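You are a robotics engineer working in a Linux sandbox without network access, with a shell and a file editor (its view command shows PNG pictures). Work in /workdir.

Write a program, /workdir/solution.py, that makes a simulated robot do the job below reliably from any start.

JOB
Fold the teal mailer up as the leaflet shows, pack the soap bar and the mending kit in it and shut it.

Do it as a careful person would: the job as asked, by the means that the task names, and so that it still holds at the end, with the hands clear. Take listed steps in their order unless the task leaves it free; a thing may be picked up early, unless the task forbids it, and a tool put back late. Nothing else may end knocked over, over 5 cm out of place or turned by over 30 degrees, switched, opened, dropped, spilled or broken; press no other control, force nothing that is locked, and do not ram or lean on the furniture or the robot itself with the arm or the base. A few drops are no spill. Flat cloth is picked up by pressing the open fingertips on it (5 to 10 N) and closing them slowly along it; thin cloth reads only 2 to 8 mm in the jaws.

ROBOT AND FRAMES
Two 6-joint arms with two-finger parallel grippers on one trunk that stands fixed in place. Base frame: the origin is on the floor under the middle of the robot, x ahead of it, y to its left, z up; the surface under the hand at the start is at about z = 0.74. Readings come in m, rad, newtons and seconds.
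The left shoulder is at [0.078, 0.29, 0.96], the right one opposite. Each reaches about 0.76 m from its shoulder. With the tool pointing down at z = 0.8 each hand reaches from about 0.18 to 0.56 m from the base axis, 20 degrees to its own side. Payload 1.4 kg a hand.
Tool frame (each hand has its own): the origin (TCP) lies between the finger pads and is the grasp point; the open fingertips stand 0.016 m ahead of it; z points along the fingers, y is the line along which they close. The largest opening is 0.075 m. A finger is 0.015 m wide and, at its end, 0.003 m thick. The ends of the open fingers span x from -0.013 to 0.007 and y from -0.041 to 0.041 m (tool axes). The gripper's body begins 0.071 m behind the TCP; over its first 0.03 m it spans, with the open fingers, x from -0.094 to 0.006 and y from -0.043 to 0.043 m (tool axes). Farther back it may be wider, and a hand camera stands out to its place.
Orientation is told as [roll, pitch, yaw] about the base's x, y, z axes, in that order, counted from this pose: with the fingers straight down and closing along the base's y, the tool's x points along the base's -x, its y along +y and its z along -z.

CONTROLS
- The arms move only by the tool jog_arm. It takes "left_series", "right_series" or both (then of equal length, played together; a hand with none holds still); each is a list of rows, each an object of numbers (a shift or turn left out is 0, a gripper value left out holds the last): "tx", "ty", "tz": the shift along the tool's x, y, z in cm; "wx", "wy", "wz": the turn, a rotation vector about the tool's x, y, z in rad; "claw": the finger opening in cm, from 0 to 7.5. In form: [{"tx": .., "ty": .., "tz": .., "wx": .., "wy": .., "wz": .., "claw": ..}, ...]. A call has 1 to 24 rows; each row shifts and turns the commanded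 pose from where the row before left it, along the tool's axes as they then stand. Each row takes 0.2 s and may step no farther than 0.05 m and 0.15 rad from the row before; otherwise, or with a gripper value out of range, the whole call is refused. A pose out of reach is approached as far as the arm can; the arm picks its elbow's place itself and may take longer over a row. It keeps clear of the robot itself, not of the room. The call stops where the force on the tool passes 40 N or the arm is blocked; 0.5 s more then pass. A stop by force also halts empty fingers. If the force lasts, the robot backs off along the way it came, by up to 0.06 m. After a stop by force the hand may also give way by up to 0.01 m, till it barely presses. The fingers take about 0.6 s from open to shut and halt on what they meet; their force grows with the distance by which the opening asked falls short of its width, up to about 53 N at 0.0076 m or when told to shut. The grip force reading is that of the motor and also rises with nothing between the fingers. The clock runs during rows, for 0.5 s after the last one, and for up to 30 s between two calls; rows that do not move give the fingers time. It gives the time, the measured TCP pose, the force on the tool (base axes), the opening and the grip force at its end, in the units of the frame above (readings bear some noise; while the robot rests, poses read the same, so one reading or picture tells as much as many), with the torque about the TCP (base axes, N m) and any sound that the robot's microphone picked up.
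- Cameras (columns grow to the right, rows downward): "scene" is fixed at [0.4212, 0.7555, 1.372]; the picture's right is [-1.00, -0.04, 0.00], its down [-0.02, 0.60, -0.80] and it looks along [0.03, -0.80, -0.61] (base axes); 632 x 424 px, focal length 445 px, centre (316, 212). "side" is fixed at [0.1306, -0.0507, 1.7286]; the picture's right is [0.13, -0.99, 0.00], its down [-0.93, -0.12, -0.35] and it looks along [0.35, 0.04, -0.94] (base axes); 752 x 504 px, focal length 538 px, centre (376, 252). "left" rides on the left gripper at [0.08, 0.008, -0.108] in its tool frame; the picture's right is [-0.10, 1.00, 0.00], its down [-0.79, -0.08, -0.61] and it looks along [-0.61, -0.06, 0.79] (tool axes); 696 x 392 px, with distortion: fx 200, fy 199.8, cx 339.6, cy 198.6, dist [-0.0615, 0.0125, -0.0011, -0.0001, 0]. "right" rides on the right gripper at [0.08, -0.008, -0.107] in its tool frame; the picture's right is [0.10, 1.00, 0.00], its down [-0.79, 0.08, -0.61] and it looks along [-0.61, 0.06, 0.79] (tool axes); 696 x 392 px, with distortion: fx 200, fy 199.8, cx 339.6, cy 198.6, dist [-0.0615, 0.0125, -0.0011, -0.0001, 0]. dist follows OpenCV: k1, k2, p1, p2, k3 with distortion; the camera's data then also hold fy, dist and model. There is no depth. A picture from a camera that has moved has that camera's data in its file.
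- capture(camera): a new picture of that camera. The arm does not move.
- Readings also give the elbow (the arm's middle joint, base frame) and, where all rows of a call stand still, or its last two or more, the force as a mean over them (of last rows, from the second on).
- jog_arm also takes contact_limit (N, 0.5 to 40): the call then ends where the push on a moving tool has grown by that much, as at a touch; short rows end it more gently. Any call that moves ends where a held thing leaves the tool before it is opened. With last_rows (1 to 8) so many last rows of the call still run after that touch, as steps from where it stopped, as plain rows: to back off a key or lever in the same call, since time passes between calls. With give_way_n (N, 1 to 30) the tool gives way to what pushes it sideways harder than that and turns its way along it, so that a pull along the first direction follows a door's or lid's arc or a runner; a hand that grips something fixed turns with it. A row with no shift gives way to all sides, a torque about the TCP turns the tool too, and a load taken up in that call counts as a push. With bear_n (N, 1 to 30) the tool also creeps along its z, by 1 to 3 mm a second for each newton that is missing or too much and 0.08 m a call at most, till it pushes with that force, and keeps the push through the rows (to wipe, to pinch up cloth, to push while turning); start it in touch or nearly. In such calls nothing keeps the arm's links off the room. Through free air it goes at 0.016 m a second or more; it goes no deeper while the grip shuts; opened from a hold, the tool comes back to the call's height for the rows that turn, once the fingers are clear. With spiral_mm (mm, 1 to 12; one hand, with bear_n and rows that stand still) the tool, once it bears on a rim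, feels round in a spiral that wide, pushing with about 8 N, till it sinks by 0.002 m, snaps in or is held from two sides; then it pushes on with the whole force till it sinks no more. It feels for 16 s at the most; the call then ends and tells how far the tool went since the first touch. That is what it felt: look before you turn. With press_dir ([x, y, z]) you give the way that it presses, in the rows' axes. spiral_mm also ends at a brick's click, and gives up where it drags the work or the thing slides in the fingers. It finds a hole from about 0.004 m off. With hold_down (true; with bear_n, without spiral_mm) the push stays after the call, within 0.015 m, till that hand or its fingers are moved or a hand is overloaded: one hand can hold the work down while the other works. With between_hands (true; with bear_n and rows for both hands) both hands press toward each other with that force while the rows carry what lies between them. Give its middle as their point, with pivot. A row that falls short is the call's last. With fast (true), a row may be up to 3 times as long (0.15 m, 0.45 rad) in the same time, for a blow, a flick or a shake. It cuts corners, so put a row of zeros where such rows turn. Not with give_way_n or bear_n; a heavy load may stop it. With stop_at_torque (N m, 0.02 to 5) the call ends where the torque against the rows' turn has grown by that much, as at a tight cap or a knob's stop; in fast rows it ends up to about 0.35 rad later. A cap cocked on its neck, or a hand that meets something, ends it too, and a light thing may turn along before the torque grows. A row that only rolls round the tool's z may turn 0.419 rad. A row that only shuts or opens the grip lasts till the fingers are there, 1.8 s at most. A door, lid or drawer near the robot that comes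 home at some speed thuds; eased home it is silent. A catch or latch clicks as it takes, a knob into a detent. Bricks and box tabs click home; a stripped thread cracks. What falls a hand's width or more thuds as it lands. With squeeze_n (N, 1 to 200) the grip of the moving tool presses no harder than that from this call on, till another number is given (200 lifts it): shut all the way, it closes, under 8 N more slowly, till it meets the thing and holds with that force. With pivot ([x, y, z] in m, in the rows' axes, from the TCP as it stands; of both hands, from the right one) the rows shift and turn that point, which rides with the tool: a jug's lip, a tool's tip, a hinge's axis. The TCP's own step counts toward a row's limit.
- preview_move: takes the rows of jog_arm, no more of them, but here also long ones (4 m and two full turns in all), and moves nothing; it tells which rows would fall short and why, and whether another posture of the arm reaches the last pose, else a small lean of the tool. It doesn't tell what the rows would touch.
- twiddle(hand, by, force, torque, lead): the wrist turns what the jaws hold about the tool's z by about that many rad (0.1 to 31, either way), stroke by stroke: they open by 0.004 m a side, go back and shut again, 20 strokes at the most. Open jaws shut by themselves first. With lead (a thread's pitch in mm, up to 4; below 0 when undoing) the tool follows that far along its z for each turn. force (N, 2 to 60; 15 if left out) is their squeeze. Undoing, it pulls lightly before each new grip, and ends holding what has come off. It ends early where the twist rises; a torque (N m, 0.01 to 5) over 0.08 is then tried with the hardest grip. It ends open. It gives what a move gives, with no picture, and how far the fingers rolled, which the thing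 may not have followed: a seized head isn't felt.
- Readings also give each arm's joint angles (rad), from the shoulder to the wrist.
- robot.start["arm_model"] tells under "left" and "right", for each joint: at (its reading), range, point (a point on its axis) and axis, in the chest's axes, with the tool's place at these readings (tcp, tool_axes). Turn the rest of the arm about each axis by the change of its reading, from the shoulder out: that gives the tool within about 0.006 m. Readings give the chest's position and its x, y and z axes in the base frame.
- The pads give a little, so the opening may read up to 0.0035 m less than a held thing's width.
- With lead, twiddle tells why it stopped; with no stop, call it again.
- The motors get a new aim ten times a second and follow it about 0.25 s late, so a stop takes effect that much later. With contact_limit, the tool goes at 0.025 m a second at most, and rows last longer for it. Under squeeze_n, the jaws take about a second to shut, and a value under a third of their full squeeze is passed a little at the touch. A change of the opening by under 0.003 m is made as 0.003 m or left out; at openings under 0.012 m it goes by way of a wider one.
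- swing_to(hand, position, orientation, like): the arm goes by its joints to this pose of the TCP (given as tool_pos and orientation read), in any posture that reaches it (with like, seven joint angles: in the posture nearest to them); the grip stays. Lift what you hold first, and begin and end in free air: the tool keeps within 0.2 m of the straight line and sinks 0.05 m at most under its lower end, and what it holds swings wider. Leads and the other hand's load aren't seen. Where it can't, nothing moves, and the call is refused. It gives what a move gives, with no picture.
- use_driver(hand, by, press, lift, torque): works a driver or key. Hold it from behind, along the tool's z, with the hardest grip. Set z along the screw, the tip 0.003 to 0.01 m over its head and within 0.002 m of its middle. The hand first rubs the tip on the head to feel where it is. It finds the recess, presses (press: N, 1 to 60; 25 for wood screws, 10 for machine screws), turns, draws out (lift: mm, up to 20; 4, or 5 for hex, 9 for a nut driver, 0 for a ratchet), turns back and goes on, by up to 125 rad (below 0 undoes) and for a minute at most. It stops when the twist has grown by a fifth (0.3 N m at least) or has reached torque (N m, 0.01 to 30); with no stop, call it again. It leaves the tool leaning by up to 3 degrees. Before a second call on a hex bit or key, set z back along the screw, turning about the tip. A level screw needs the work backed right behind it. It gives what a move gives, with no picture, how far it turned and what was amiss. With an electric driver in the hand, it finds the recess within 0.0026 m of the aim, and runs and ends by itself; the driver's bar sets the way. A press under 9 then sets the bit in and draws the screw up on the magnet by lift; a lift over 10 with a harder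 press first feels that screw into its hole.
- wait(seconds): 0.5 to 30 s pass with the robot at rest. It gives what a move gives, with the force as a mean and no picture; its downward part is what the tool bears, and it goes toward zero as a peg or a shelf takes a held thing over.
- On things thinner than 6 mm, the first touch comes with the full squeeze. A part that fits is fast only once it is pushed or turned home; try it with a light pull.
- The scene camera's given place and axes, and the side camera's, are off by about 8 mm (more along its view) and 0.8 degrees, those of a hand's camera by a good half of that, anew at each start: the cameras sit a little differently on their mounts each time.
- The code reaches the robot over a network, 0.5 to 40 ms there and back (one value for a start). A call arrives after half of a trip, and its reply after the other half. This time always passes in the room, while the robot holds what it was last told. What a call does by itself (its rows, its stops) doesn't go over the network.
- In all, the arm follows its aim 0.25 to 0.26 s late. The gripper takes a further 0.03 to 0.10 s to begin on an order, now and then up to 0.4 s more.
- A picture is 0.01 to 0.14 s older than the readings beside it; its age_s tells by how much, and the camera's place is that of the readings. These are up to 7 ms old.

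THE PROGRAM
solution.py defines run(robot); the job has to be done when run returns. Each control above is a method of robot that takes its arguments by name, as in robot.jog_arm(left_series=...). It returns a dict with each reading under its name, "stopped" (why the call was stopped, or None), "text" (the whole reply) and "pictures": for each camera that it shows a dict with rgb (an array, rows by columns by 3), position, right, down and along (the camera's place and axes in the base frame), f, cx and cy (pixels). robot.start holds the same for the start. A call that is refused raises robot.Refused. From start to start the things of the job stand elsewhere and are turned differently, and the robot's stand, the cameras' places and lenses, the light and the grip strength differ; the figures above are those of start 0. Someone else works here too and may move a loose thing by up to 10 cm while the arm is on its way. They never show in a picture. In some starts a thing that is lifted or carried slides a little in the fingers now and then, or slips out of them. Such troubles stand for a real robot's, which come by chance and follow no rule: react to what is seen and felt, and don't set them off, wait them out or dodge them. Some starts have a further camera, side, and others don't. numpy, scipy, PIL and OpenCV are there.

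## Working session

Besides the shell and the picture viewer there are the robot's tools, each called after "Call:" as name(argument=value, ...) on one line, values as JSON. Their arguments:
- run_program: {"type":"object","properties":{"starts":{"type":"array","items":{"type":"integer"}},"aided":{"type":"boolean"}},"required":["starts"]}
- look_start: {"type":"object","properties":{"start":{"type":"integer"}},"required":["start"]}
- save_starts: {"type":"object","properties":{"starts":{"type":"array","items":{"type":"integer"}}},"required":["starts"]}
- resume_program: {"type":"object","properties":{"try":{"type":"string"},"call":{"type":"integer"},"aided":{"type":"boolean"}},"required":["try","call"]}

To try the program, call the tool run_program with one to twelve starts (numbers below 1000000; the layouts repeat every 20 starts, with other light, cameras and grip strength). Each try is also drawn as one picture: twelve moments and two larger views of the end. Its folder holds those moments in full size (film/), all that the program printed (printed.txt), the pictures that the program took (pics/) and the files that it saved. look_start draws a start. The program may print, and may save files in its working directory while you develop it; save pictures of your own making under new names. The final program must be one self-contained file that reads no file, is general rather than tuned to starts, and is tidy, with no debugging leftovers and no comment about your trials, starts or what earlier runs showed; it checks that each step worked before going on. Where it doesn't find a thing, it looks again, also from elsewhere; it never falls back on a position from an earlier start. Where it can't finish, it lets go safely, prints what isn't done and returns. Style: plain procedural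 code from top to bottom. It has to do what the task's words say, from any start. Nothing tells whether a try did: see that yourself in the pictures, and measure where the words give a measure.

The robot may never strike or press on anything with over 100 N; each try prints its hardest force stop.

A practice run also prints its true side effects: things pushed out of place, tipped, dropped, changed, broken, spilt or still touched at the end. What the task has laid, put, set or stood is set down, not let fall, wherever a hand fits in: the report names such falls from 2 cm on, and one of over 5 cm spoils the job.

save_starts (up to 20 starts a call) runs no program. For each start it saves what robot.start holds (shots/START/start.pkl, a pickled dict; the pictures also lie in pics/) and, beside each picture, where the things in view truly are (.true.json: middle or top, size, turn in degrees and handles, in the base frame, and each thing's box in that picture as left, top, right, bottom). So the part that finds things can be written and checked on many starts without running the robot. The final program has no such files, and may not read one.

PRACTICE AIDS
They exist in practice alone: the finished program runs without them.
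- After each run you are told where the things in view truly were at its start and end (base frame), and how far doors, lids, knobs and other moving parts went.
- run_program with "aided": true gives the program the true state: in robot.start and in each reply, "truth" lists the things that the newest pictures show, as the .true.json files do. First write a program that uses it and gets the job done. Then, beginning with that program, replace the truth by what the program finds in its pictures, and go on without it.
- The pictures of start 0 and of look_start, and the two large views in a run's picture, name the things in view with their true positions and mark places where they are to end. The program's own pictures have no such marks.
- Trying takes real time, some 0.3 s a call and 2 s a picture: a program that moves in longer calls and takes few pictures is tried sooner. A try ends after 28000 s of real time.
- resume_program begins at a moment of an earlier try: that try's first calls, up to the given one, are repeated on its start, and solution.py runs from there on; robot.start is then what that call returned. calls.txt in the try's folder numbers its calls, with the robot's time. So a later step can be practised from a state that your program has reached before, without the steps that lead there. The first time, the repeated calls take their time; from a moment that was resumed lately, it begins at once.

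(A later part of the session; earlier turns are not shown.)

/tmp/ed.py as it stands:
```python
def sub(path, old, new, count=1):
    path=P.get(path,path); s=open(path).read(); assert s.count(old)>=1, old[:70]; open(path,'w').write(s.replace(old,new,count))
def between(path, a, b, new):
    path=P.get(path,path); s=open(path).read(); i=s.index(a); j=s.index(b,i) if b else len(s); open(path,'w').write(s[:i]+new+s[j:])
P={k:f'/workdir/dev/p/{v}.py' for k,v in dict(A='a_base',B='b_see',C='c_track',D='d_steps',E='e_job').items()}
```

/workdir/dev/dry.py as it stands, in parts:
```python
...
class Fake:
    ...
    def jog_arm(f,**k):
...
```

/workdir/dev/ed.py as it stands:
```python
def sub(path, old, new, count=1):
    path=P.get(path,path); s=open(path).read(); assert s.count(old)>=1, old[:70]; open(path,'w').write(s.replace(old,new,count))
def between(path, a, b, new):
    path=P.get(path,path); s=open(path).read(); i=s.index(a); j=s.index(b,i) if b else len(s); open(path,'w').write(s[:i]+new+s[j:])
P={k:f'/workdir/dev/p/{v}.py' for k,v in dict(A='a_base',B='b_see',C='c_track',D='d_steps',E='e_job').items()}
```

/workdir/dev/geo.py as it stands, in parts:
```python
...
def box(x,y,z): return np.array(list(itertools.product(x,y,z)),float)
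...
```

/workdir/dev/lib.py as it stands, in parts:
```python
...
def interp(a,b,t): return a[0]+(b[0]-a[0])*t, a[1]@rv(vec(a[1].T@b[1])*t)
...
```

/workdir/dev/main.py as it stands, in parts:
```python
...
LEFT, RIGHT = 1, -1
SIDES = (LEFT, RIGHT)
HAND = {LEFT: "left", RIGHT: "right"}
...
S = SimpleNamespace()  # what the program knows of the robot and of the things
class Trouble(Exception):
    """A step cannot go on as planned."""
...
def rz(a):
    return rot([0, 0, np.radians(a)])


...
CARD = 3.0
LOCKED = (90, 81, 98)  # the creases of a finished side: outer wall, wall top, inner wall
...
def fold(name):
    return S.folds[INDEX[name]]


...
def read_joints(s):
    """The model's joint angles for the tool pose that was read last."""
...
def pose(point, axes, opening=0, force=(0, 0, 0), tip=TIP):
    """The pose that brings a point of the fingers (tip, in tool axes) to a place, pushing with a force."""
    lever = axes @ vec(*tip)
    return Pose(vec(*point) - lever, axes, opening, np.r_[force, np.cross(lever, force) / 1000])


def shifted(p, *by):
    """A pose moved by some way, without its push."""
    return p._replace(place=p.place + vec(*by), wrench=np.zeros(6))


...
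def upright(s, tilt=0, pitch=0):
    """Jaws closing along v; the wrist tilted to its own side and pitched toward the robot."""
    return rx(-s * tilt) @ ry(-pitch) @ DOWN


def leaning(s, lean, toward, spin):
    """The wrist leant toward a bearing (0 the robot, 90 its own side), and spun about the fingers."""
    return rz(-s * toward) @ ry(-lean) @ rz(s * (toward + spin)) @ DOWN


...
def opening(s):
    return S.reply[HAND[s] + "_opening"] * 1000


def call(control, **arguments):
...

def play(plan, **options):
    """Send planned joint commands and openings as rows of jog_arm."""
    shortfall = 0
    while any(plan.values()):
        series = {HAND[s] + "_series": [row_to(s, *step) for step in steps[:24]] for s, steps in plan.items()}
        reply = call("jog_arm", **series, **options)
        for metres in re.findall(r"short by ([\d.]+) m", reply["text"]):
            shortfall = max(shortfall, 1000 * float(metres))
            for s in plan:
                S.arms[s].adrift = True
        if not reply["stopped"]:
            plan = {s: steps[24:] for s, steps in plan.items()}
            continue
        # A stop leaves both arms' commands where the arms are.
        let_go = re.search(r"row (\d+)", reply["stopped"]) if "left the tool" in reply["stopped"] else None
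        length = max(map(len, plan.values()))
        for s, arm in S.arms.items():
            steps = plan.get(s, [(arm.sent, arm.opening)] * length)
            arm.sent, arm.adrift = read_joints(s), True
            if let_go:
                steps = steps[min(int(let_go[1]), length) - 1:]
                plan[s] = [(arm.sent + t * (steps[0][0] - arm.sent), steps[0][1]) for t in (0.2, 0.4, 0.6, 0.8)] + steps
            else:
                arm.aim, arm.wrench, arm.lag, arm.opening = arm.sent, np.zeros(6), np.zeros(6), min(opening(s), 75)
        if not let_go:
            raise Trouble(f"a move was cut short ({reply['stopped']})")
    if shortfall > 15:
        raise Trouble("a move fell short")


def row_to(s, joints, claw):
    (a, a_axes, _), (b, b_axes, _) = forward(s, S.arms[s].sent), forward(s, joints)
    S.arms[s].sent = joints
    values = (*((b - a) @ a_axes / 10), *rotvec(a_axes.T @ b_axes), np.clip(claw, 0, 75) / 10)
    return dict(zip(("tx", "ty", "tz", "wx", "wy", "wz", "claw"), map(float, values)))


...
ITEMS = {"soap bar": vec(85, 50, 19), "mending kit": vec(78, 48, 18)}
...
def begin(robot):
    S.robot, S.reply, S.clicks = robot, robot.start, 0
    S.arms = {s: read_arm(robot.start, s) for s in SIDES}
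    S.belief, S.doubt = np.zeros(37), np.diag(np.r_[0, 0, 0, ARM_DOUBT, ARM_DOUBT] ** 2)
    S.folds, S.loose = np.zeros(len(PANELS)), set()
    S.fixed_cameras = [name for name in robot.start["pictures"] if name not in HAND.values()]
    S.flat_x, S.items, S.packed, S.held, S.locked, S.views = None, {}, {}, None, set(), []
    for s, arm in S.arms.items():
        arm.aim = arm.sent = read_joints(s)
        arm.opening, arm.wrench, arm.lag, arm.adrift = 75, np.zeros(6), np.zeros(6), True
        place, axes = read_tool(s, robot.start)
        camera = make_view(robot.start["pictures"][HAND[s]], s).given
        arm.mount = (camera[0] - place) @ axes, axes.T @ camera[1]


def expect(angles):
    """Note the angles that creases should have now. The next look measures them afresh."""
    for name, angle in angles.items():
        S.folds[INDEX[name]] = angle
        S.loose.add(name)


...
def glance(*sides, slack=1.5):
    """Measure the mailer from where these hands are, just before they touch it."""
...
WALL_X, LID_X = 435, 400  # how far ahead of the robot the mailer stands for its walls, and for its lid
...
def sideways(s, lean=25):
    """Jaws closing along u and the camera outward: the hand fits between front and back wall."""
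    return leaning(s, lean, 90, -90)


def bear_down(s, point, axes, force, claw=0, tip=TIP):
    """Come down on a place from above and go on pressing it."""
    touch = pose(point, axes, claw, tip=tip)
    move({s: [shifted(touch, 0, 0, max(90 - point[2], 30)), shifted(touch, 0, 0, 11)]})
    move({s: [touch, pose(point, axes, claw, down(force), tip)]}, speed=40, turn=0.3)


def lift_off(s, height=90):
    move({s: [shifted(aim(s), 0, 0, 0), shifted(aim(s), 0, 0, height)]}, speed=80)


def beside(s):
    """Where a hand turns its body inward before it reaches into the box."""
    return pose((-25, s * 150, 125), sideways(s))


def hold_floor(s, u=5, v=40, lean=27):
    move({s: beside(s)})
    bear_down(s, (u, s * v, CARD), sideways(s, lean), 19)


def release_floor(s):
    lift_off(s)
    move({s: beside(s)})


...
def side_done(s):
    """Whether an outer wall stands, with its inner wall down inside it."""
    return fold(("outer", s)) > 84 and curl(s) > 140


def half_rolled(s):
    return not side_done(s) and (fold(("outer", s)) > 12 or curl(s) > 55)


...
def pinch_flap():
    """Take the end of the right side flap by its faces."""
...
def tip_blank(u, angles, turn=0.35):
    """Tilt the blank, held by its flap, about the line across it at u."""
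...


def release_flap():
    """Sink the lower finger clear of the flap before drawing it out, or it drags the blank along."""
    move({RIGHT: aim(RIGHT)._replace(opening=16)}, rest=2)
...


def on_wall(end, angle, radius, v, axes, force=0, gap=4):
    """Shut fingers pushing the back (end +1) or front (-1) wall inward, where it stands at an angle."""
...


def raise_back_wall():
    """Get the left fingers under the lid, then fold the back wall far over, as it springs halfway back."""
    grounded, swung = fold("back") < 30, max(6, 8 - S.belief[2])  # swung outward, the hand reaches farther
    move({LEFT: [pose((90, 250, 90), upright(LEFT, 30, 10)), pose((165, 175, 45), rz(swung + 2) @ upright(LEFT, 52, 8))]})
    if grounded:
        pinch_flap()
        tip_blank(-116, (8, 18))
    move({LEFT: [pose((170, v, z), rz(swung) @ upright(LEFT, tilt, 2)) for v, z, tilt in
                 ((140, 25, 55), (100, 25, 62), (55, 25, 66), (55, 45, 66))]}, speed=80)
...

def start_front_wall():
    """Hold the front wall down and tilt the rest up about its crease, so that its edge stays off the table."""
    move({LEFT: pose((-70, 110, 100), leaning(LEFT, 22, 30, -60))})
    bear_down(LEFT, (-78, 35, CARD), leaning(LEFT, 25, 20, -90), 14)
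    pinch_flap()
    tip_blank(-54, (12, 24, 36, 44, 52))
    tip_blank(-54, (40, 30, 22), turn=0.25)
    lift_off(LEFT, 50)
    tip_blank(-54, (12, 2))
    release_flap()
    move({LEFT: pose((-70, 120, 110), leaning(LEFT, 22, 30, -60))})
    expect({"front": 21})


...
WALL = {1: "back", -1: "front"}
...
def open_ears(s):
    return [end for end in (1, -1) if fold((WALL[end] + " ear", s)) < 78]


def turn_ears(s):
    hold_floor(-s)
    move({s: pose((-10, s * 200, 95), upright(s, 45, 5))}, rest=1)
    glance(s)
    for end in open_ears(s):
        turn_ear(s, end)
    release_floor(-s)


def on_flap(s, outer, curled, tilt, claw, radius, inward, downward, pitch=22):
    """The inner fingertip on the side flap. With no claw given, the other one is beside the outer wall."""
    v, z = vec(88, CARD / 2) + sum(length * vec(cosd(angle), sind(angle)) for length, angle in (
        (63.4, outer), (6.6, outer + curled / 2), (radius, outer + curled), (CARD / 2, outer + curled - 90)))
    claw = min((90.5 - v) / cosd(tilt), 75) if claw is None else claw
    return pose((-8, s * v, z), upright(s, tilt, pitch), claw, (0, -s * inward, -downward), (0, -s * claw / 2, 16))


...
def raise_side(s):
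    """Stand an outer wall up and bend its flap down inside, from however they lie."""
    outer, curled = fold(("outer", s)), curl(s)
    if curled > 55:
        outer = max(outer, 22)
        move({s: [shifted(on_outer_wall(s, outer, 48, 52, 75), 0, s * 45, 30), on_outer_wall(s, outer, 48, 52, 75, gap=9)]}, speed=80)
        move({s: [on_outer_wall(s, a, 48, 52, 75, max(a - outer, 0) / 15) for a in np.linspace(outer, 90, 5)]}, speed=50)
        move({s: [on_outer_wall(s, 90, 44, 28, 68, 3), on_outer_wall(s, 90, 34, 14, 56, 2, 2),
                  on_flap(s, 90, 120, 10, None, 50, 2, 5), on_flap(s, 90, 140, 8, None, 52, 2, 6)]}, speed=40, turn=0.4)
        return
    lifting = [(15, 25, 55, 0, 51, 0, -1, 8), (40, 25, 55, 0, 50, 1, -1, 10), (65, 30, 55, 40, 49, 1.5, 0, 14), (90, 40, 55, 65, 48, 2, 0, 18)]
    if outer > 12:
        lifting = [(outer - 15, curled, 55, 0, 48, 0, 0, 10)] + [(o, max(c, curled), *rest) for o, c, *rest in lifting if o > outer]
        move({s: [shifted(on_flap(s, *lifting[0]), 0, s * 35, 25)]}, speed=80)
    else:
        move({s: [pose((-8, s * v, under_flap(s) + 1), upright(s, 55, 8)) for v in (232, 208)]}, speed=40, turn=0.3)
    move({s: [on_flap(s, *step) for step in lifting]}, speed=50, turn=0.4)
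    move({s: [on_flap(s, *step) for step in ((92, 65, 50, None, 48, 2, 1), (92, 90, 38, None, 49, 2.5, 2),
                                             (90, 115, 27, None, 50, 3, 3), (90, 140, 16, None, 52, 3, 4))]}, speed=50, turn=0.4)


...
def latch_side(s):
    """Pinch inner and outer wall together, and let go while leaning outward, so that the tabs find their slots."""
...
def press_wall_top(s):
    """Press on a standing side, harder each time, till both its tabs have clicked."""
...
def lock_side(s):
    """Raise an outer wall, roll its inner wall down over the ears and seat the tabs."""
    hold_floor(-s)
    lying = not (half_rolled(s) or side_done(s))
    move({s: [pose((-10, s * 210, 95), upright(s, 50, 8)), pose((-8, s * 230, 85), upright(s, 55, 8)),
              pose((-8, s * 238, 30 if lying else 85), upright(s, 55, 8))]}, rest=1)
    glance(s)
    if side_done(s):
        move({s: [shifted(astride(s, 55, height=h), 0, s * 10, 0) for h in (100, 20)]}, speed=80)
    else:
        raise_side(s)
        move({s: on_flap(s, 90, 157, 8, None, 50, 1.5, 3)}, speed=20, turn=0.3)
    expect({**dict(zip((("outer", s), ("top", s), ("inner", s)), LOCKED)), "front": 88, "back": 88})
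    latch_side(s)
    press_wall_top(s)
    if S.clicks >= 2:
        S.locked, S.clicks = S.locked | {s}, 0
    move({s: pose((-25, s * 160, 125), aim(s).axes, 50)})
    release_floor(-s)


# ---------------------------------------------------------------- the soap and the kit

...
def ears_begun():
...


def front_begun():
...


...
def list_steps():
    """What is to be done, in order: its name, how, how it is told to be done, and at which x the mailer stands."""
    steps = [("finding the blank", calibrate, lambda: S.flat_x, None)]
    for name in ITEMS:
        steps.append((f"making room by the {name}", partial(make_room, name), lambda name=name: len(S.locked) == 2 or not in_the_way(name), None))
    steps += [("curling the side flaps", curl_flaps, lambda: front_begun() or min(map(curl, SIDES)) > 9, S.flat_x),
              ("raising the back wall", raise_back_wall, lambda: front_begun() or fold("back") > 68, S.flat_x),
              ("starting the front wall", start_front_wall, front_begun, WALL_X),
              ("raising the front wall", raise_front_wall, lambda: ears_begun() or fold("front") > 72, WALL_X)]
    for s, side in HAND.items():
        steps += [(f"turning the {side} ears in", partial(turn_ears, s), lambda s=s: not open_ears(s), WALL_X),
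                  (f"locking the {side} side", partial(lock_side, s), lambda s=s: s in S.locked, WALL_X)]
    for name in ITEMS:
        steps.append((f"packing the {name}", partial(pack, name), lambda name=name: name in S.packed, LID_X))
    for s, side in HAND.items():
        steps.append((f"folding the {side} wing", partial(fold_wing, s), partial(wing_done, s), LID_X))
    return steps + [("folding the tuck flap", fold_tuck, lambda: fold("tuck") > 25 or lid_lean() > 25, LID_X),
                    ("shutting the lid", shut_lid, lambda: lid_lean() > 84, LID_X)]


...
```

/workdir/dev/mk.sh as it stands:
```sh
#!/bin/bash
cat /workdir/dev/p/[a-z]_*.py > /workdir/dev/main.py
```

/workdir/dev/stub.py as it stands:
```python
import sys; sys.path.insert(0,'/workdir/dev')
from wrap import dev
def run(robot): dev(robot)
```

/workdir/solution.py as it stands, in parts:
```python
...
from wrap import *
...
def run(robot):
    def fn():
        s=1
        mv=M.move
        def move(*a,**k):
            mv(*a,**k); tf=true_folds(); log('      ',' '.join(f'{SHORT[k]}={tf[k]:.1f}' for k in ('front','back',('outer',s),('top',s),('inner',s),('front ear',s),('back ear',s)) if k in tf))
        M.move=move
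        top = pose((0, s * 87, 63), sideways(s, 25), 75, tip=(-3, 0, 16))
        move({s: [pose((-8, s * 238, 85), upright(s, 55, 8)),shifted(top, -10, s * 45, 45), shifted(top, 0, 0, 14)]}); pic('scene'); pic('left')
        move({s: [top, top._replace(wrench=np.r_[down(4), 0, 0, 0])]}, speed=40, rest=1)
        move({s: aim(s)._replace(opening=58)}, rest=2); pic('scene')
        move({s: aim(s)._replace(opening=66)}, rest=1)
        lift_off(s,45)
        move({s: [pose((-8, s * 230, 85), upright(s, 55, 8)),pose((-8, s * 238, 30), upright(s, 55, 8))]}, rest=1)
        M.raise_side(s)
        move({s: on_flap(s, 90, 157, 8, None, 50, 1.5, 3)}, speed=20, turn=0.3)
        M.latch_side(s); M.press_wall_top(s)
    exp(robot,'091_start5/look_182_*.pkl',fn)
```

```bash
cd /workdir/dev; cat > e2.py <<'EOF'
from ed import *
between('D','def raise_back_wall','def start_front_wall','''def swung(share=1):
    """The turn of the left hand with which it reaches far enough ahead."""
    return rz(share * max(6, 8 - S.belief[2]))


def way_under_lid():
    return [pose((90, 250, 90), upright(LEFT, 30, 10))] + [
        pose((u, v, z), swung() @ upright(LEFT, tilt, pitch)) for u, v, z, tilt, pitch in (
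            (165, 175, 45, 52, 8), (170, 140, 25, 55, 2), (170, 100, 25, 62, 2), (170, 55, 25, 66, 2), (170, 55, 45, 66, 2))]


def back_wall_arc(limit):
    return [on_wall(1, angle, radius, v, swung(np.interp(angle, (35, 75), (1, 0))) @ upright(LEFT, tilt, pitch), force, gap)
            for angle, radius, v, tilt, pitch, force, gap in (
                (35, 115, 55, 66, 2, 1, 8), (50, 112, 55, 66, 0, 1.2, 8), (65, 108, 55, 66, 0, 1.5, 8),
                (75, 100, 50, 65, 0, 1.7, 8), (85, 70, 45, 65, 0, 2.2, 8), (100, 55, 45, 62, 0, 3, 8),
                (115, 55, 45, 60, 0, 3.5, 6), (135, 50, 45, 52, 0, 6, 4), (145, 50, 45, 42, -3, 11, 4),
                (154, 50, 45, 33, -7, 16, 4), (163, 50, 45, 26, -10, 21, 4), (168, 50, 45, 26, -10, 23, 4)) if angle <= limit]


def start_back_wall():
    """Tilt the blank by a side flap to get the left fingers under the lid, and bend the back wall up with them."""
    way = way_under_lid()
    move({LEFT: way[:2]})
    pinch_flap()
    tip_blank(-116, (8, 18))
    move({LEFT: way[2:]}, speed=80)
    tip_blank(-116, (10, 6))
    release_flap()
    move({RIGHT: pose((-25, -130, 120), upright(RIGHT, 15, 25), 75)})
    bear_down(RIGHT, (-15, -15, CARD), upright(RIGHT, 0, 25), 18, 75)  # two fingertips keep the blank from turning
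    arc = back_wall_arc(100)
    move({LEFT: arc}, speed=50, turn=0.35, rest=1)
    move({LEFT: [shifted(p, 0, 0, 0) for p in arc[::-1]]}, speed=60)
    move({LEFT: way[::-1]})
    lift_off(RIGHT, 100)
    expect({"back": 45, "lid": 0, ("wing", LEFT): 20})


def raise_back_wall():
    """Fold the back wall far over, as it springs halfway back."""
    hold, axes = (-22, -15, CARD), leaning(RIGHT, 40, 0, -90)
    move({LEFT: way_under_lid()[0], RIGHT: pose((-25, -150, 110), leaning(RIGHT, 30, 30, -45))})
    bear_down(RIGHT, hold, axes, 20)
    glance(LEFT)
    move({LEFT: way_under_lid()[1:]}, speed=100)
    ease = [on_wall(1, a, 50, 45, upright(LEFT, np.interp(a, (120, 160), (58, 28)), np.interp(a, (135, 160), (0, -10))),
                    max(a - 90, 0) / 7) for a in range(160, 55, -10)]
    for path, speed in ((back_wall_arc(168), 50), (ease, 25)):
        move({LEFT: path, RIGHT: [pose(hold, axes, 0, (np.clip(-0.7 * p.wrench[0], 0, 3), 0, -20)) for p in path]},
             speed=speed, turn=0.35, rest=1)
    move({LEFT: [pose((100, 120, 50), upright(LEFT, 58)), pose((100, 190, 70), upright(LEFT, 50, 5)),
                 pose((20, 220, 120), upright(LEFT, 35, 8))]})
    lift_off(RIGHT, 70)
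    move({RIGHT: pose((-35, -150, 120), leaning(RIGHT, 30, 30, -45))})
    expect({"back": 82, "lid": -21, ("back ear", LEFT): -34, ("back ear", RIGHT): -34, ("wing", LEFT): 15})


''')
sub('D','''    return [end for end in (1, -1) if fold((WALL[end] + " ear", s)) < 78]''','''    return [end for end in WALL if fold((WALL[end] + " ear", s)) < 75 and not half_rolled(s)]''')
sub('D','def on_flap(','''def pull_wall(end):
    def on_ear(u, z, claw, force=0):
        return pose((end * u, -86, z), upright(RIGHT, 0, 35 if end > 0 else 10), claw, (-end * force, 0, -force / 2))

    move({RIGHT: [on_ear(28, 95, 40), on_ear(28, 40, 40)]}, speed=100)
    move({RIGHT: on_ear(28, 40, 0)}, rest=3)
    if opening(RIGHT) < 1:
        raise Trouble("the ear is not in the fingers")
    move({RIGHT: on_ear(20, 36, 0, 3.5)}, speed=30, rest=1)
    move({RIGHT: [on_ear(23, 38, 0), on_ear(23, 38, 30)]}, rest=2)
    move({RIGHT: on_ear(23, 95, 30)})
    expect({WALL[end]: 87})


def pull_walls():
    """Pull back and front wall upright by their right ears: the ear of a leaning wall blocks the side."""
    hold_floor(LEFT)
    move({RIGHT: pose((-10, -160, 110), upright(RIGHT, 25, 15), 40)}, rest=1)
    glance(RIGHT)
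    for end in WALL:
        pull_wall(end)
    move({RIGHT: pose((-25, -160, 125), upright(RIGHT, 15, 15), 40)})
    release_floor(LEFT)
    S.pulled = True


def on_flap(''')
sub('D','on_flap(s, 90, 120, 10, None, 50, 2, 5), on_flap(s, 90, 140, 8, None, 52, 2, 6)]','on_flap(s, 90, 120, 10, None, 50, 2, 3), on_flap(s, 90, 140, 8, None, 52, 2, 3)]')
between('D','''    expect({**dict(zip(''','# ---------------------------------------------------------------- the soap and the kit','''    latch_side(s)
    expect({**dict(zip((("outer", s), ("top", s), ("inner", s)), LOCKED)), "front": 87, "back": 87})
    move({s: pose((-15, s * 160, 125), sideways(s), 50)}, rest=1)
    glance(s)
    if side_done(s):
        press_wall_top(s)
    if S.clicks >= 2:
        S.locked, S.clicks = S.locked | {s}, 0
    move({s: beside(s)._replace(opening=50)})
    release_floor(-s)


''')
sub('D','''    hold_floor(-s)
    lying =''','''    S.pulled = False
    hold_floor(-s)
    lying =''')
sub('C','S.robot, S.reply, S.clicks = robot, robot.start, 0','S.robot, S.reply, S.clicks, S.pulled = robot, robot.start, 0, False')
between('E','''              ("raising the back wall"''','''    for name in ITEMS:
        steps.append((f"packing''','''              ("starting the back wall", start_back_wall, lambda: front_begun() or fold("back") > 32, S.flat_x),
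              ("raising the back wall", raise_back_wall, lambda: front_begun() or fold("back") > 68, S.flat_x),
              ("starting the front wall", start_front_wall, front_begun, WALL_X),
              ("raising the front wall", raise_front_wall, lambda: ears_begun() or fold("front") > 72, WALL_X)]
    for s, side in HAND.items():
        steps.append((f"turning the {side} ears in", partial(turn_ears, s), lambda s=s: not open_ears(s), WALL_X))
    steps.append(("pulling the walls upright", pull_walls, lambda: S.pulled or S.locked, WALL_X))
    for s, side in HAND.items():
        steps.append((f"locking the {side} side", partial(lock_side, s), lambda s=s: s in S.locked, WALL_X))
''')
between('A','def play','def row_to','''def play(plan, **options):
    """Send planned joint commands and openings as rows of jog_arm."""
    shortfall, resting = 0, [f"({HAND[s]} hand)" for s in SIDES if s not in plan]
    while any(plan.values()):
        series = {HAND[s] + "_series": [row_to(s, *step) for step in steps[:24]] for s, steps in plan.items()}
        reply = call("jog_arm", **series, **options)
        for metres in re.findall(r"short by ([\\d.]+) m", reply["text"]):
            shortfall = max(shortfall, 1000 * float(metres))
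            for s in plan:
                S.arms[s].adrift = True
        why = reply["stopped"]
        if not why:
            plan = {s: steps[24:] for s, steps in plan.items()}
            continue
        # A stop leaves both arms' commands where the arms are. The move goes on if only
        # card has left the fingers or, once, if a jolt has reached the hand that holds the box.
        harmless = "left the tool" in why or (resting and resting.pop() in why)
        row = re.search(r"row (\\d+)", why) if harmless else None
        length = max(map(len, plan.values()))
        for s, arm in S.arms.items():
            steps = plan.get(s, [(arm.sent, arm.opening)] * length)
            arm.sent, arm.adrift = read_joints(s), True
            if row:
                steps = steps[min(int(row[1]), length) - 1:]
                plan[s] = [(arm.sent + t * (steps[0][0] - arm.sent), steps[0][1]) for t in (0.2, 0.4, 0.6, 0.8)] + steps
            else:
                arm.aim, arm.wrench, arm.lag, arm.opening = arm.sent, np.zeros(6), np.zeros(6), min(opening(s), 75)
        if not row:
            raise Trouble(f"a move was cut short ({why})")
    if shortfall > 15:
        raise Trouble("a move fell short")


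''')
EOF
python e2.py && ./mk.sh && python dry.py 0f 2>&1 | tail -50; cp stub.py ../solution.py
```

```text
start 0 [369. -19. -10.]
finding the blank 16s 5 calls 10 pics
   put soap bar [449. 345.   0.]
making room by the soap bar 32s 16 calls 14 pics
sliding the mailer 42s 22 calls 18 pics
curling the side flaps 53s 26 calls 22 pics
starting the back wall 92s 43 calls 25 pics
   raise_back_wall:1050<run:1593  apart (24, 'cam/body')
   raise_back_wall:1050<run:1593  apart (25, 'cam/body')
raising the back wall 129s 55 calls 28 pics
sliding the mailer 146s 61 calls 32 pics
starting the front wall 182s 76 calls 35 pics
   raise_front_wall:1083<run:1593  apart (16, 'g1/body')
   raise_front_wall:1086<run:1593  apart (14, 'g1/body')
raising the front wall 219s 88 calls 38 pics
turning the left ears in 259s 103 calls 41 pics
turning the right ears in 300s 118 calls 44 pics
pulling the walls upright 332s 136 calls 47 pics
   latch_side:1211<lock_side:1239  apart (28, 'body/g-1')
locking the left side 386s 161 calls 51 pics
   latch_side:1211<lock_side:1239  apart (28, 'g-1/body')
locking the right side 440s 186 calls 55 pics
sliding the mailer 454s 192 calls 59 pics
   put soap bar [404.  32.   0.]
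packing the soap bar 475s 206 calls 66 pics
   put mending kit [404. -32.   0.]
packing the mending kit 497s 220 calls 73 pics
   fold_wing:1431<run:1593  apart (29, 'f-1/body')
folding the left wing 533s 233 calls 76 pics
   fold_wing:1431<run:1593  apart (29, 'body/f1')
folding the right wing 568s 246 calls 79 pics
   fold_tuck:1457<run:1593  apart (28, 'body/g1')
folding the tuck flap 605s 259 calls 82 pics
shutting the lid 642s 273 calls 85 pics
The mailer is folded, packed and shut.
```

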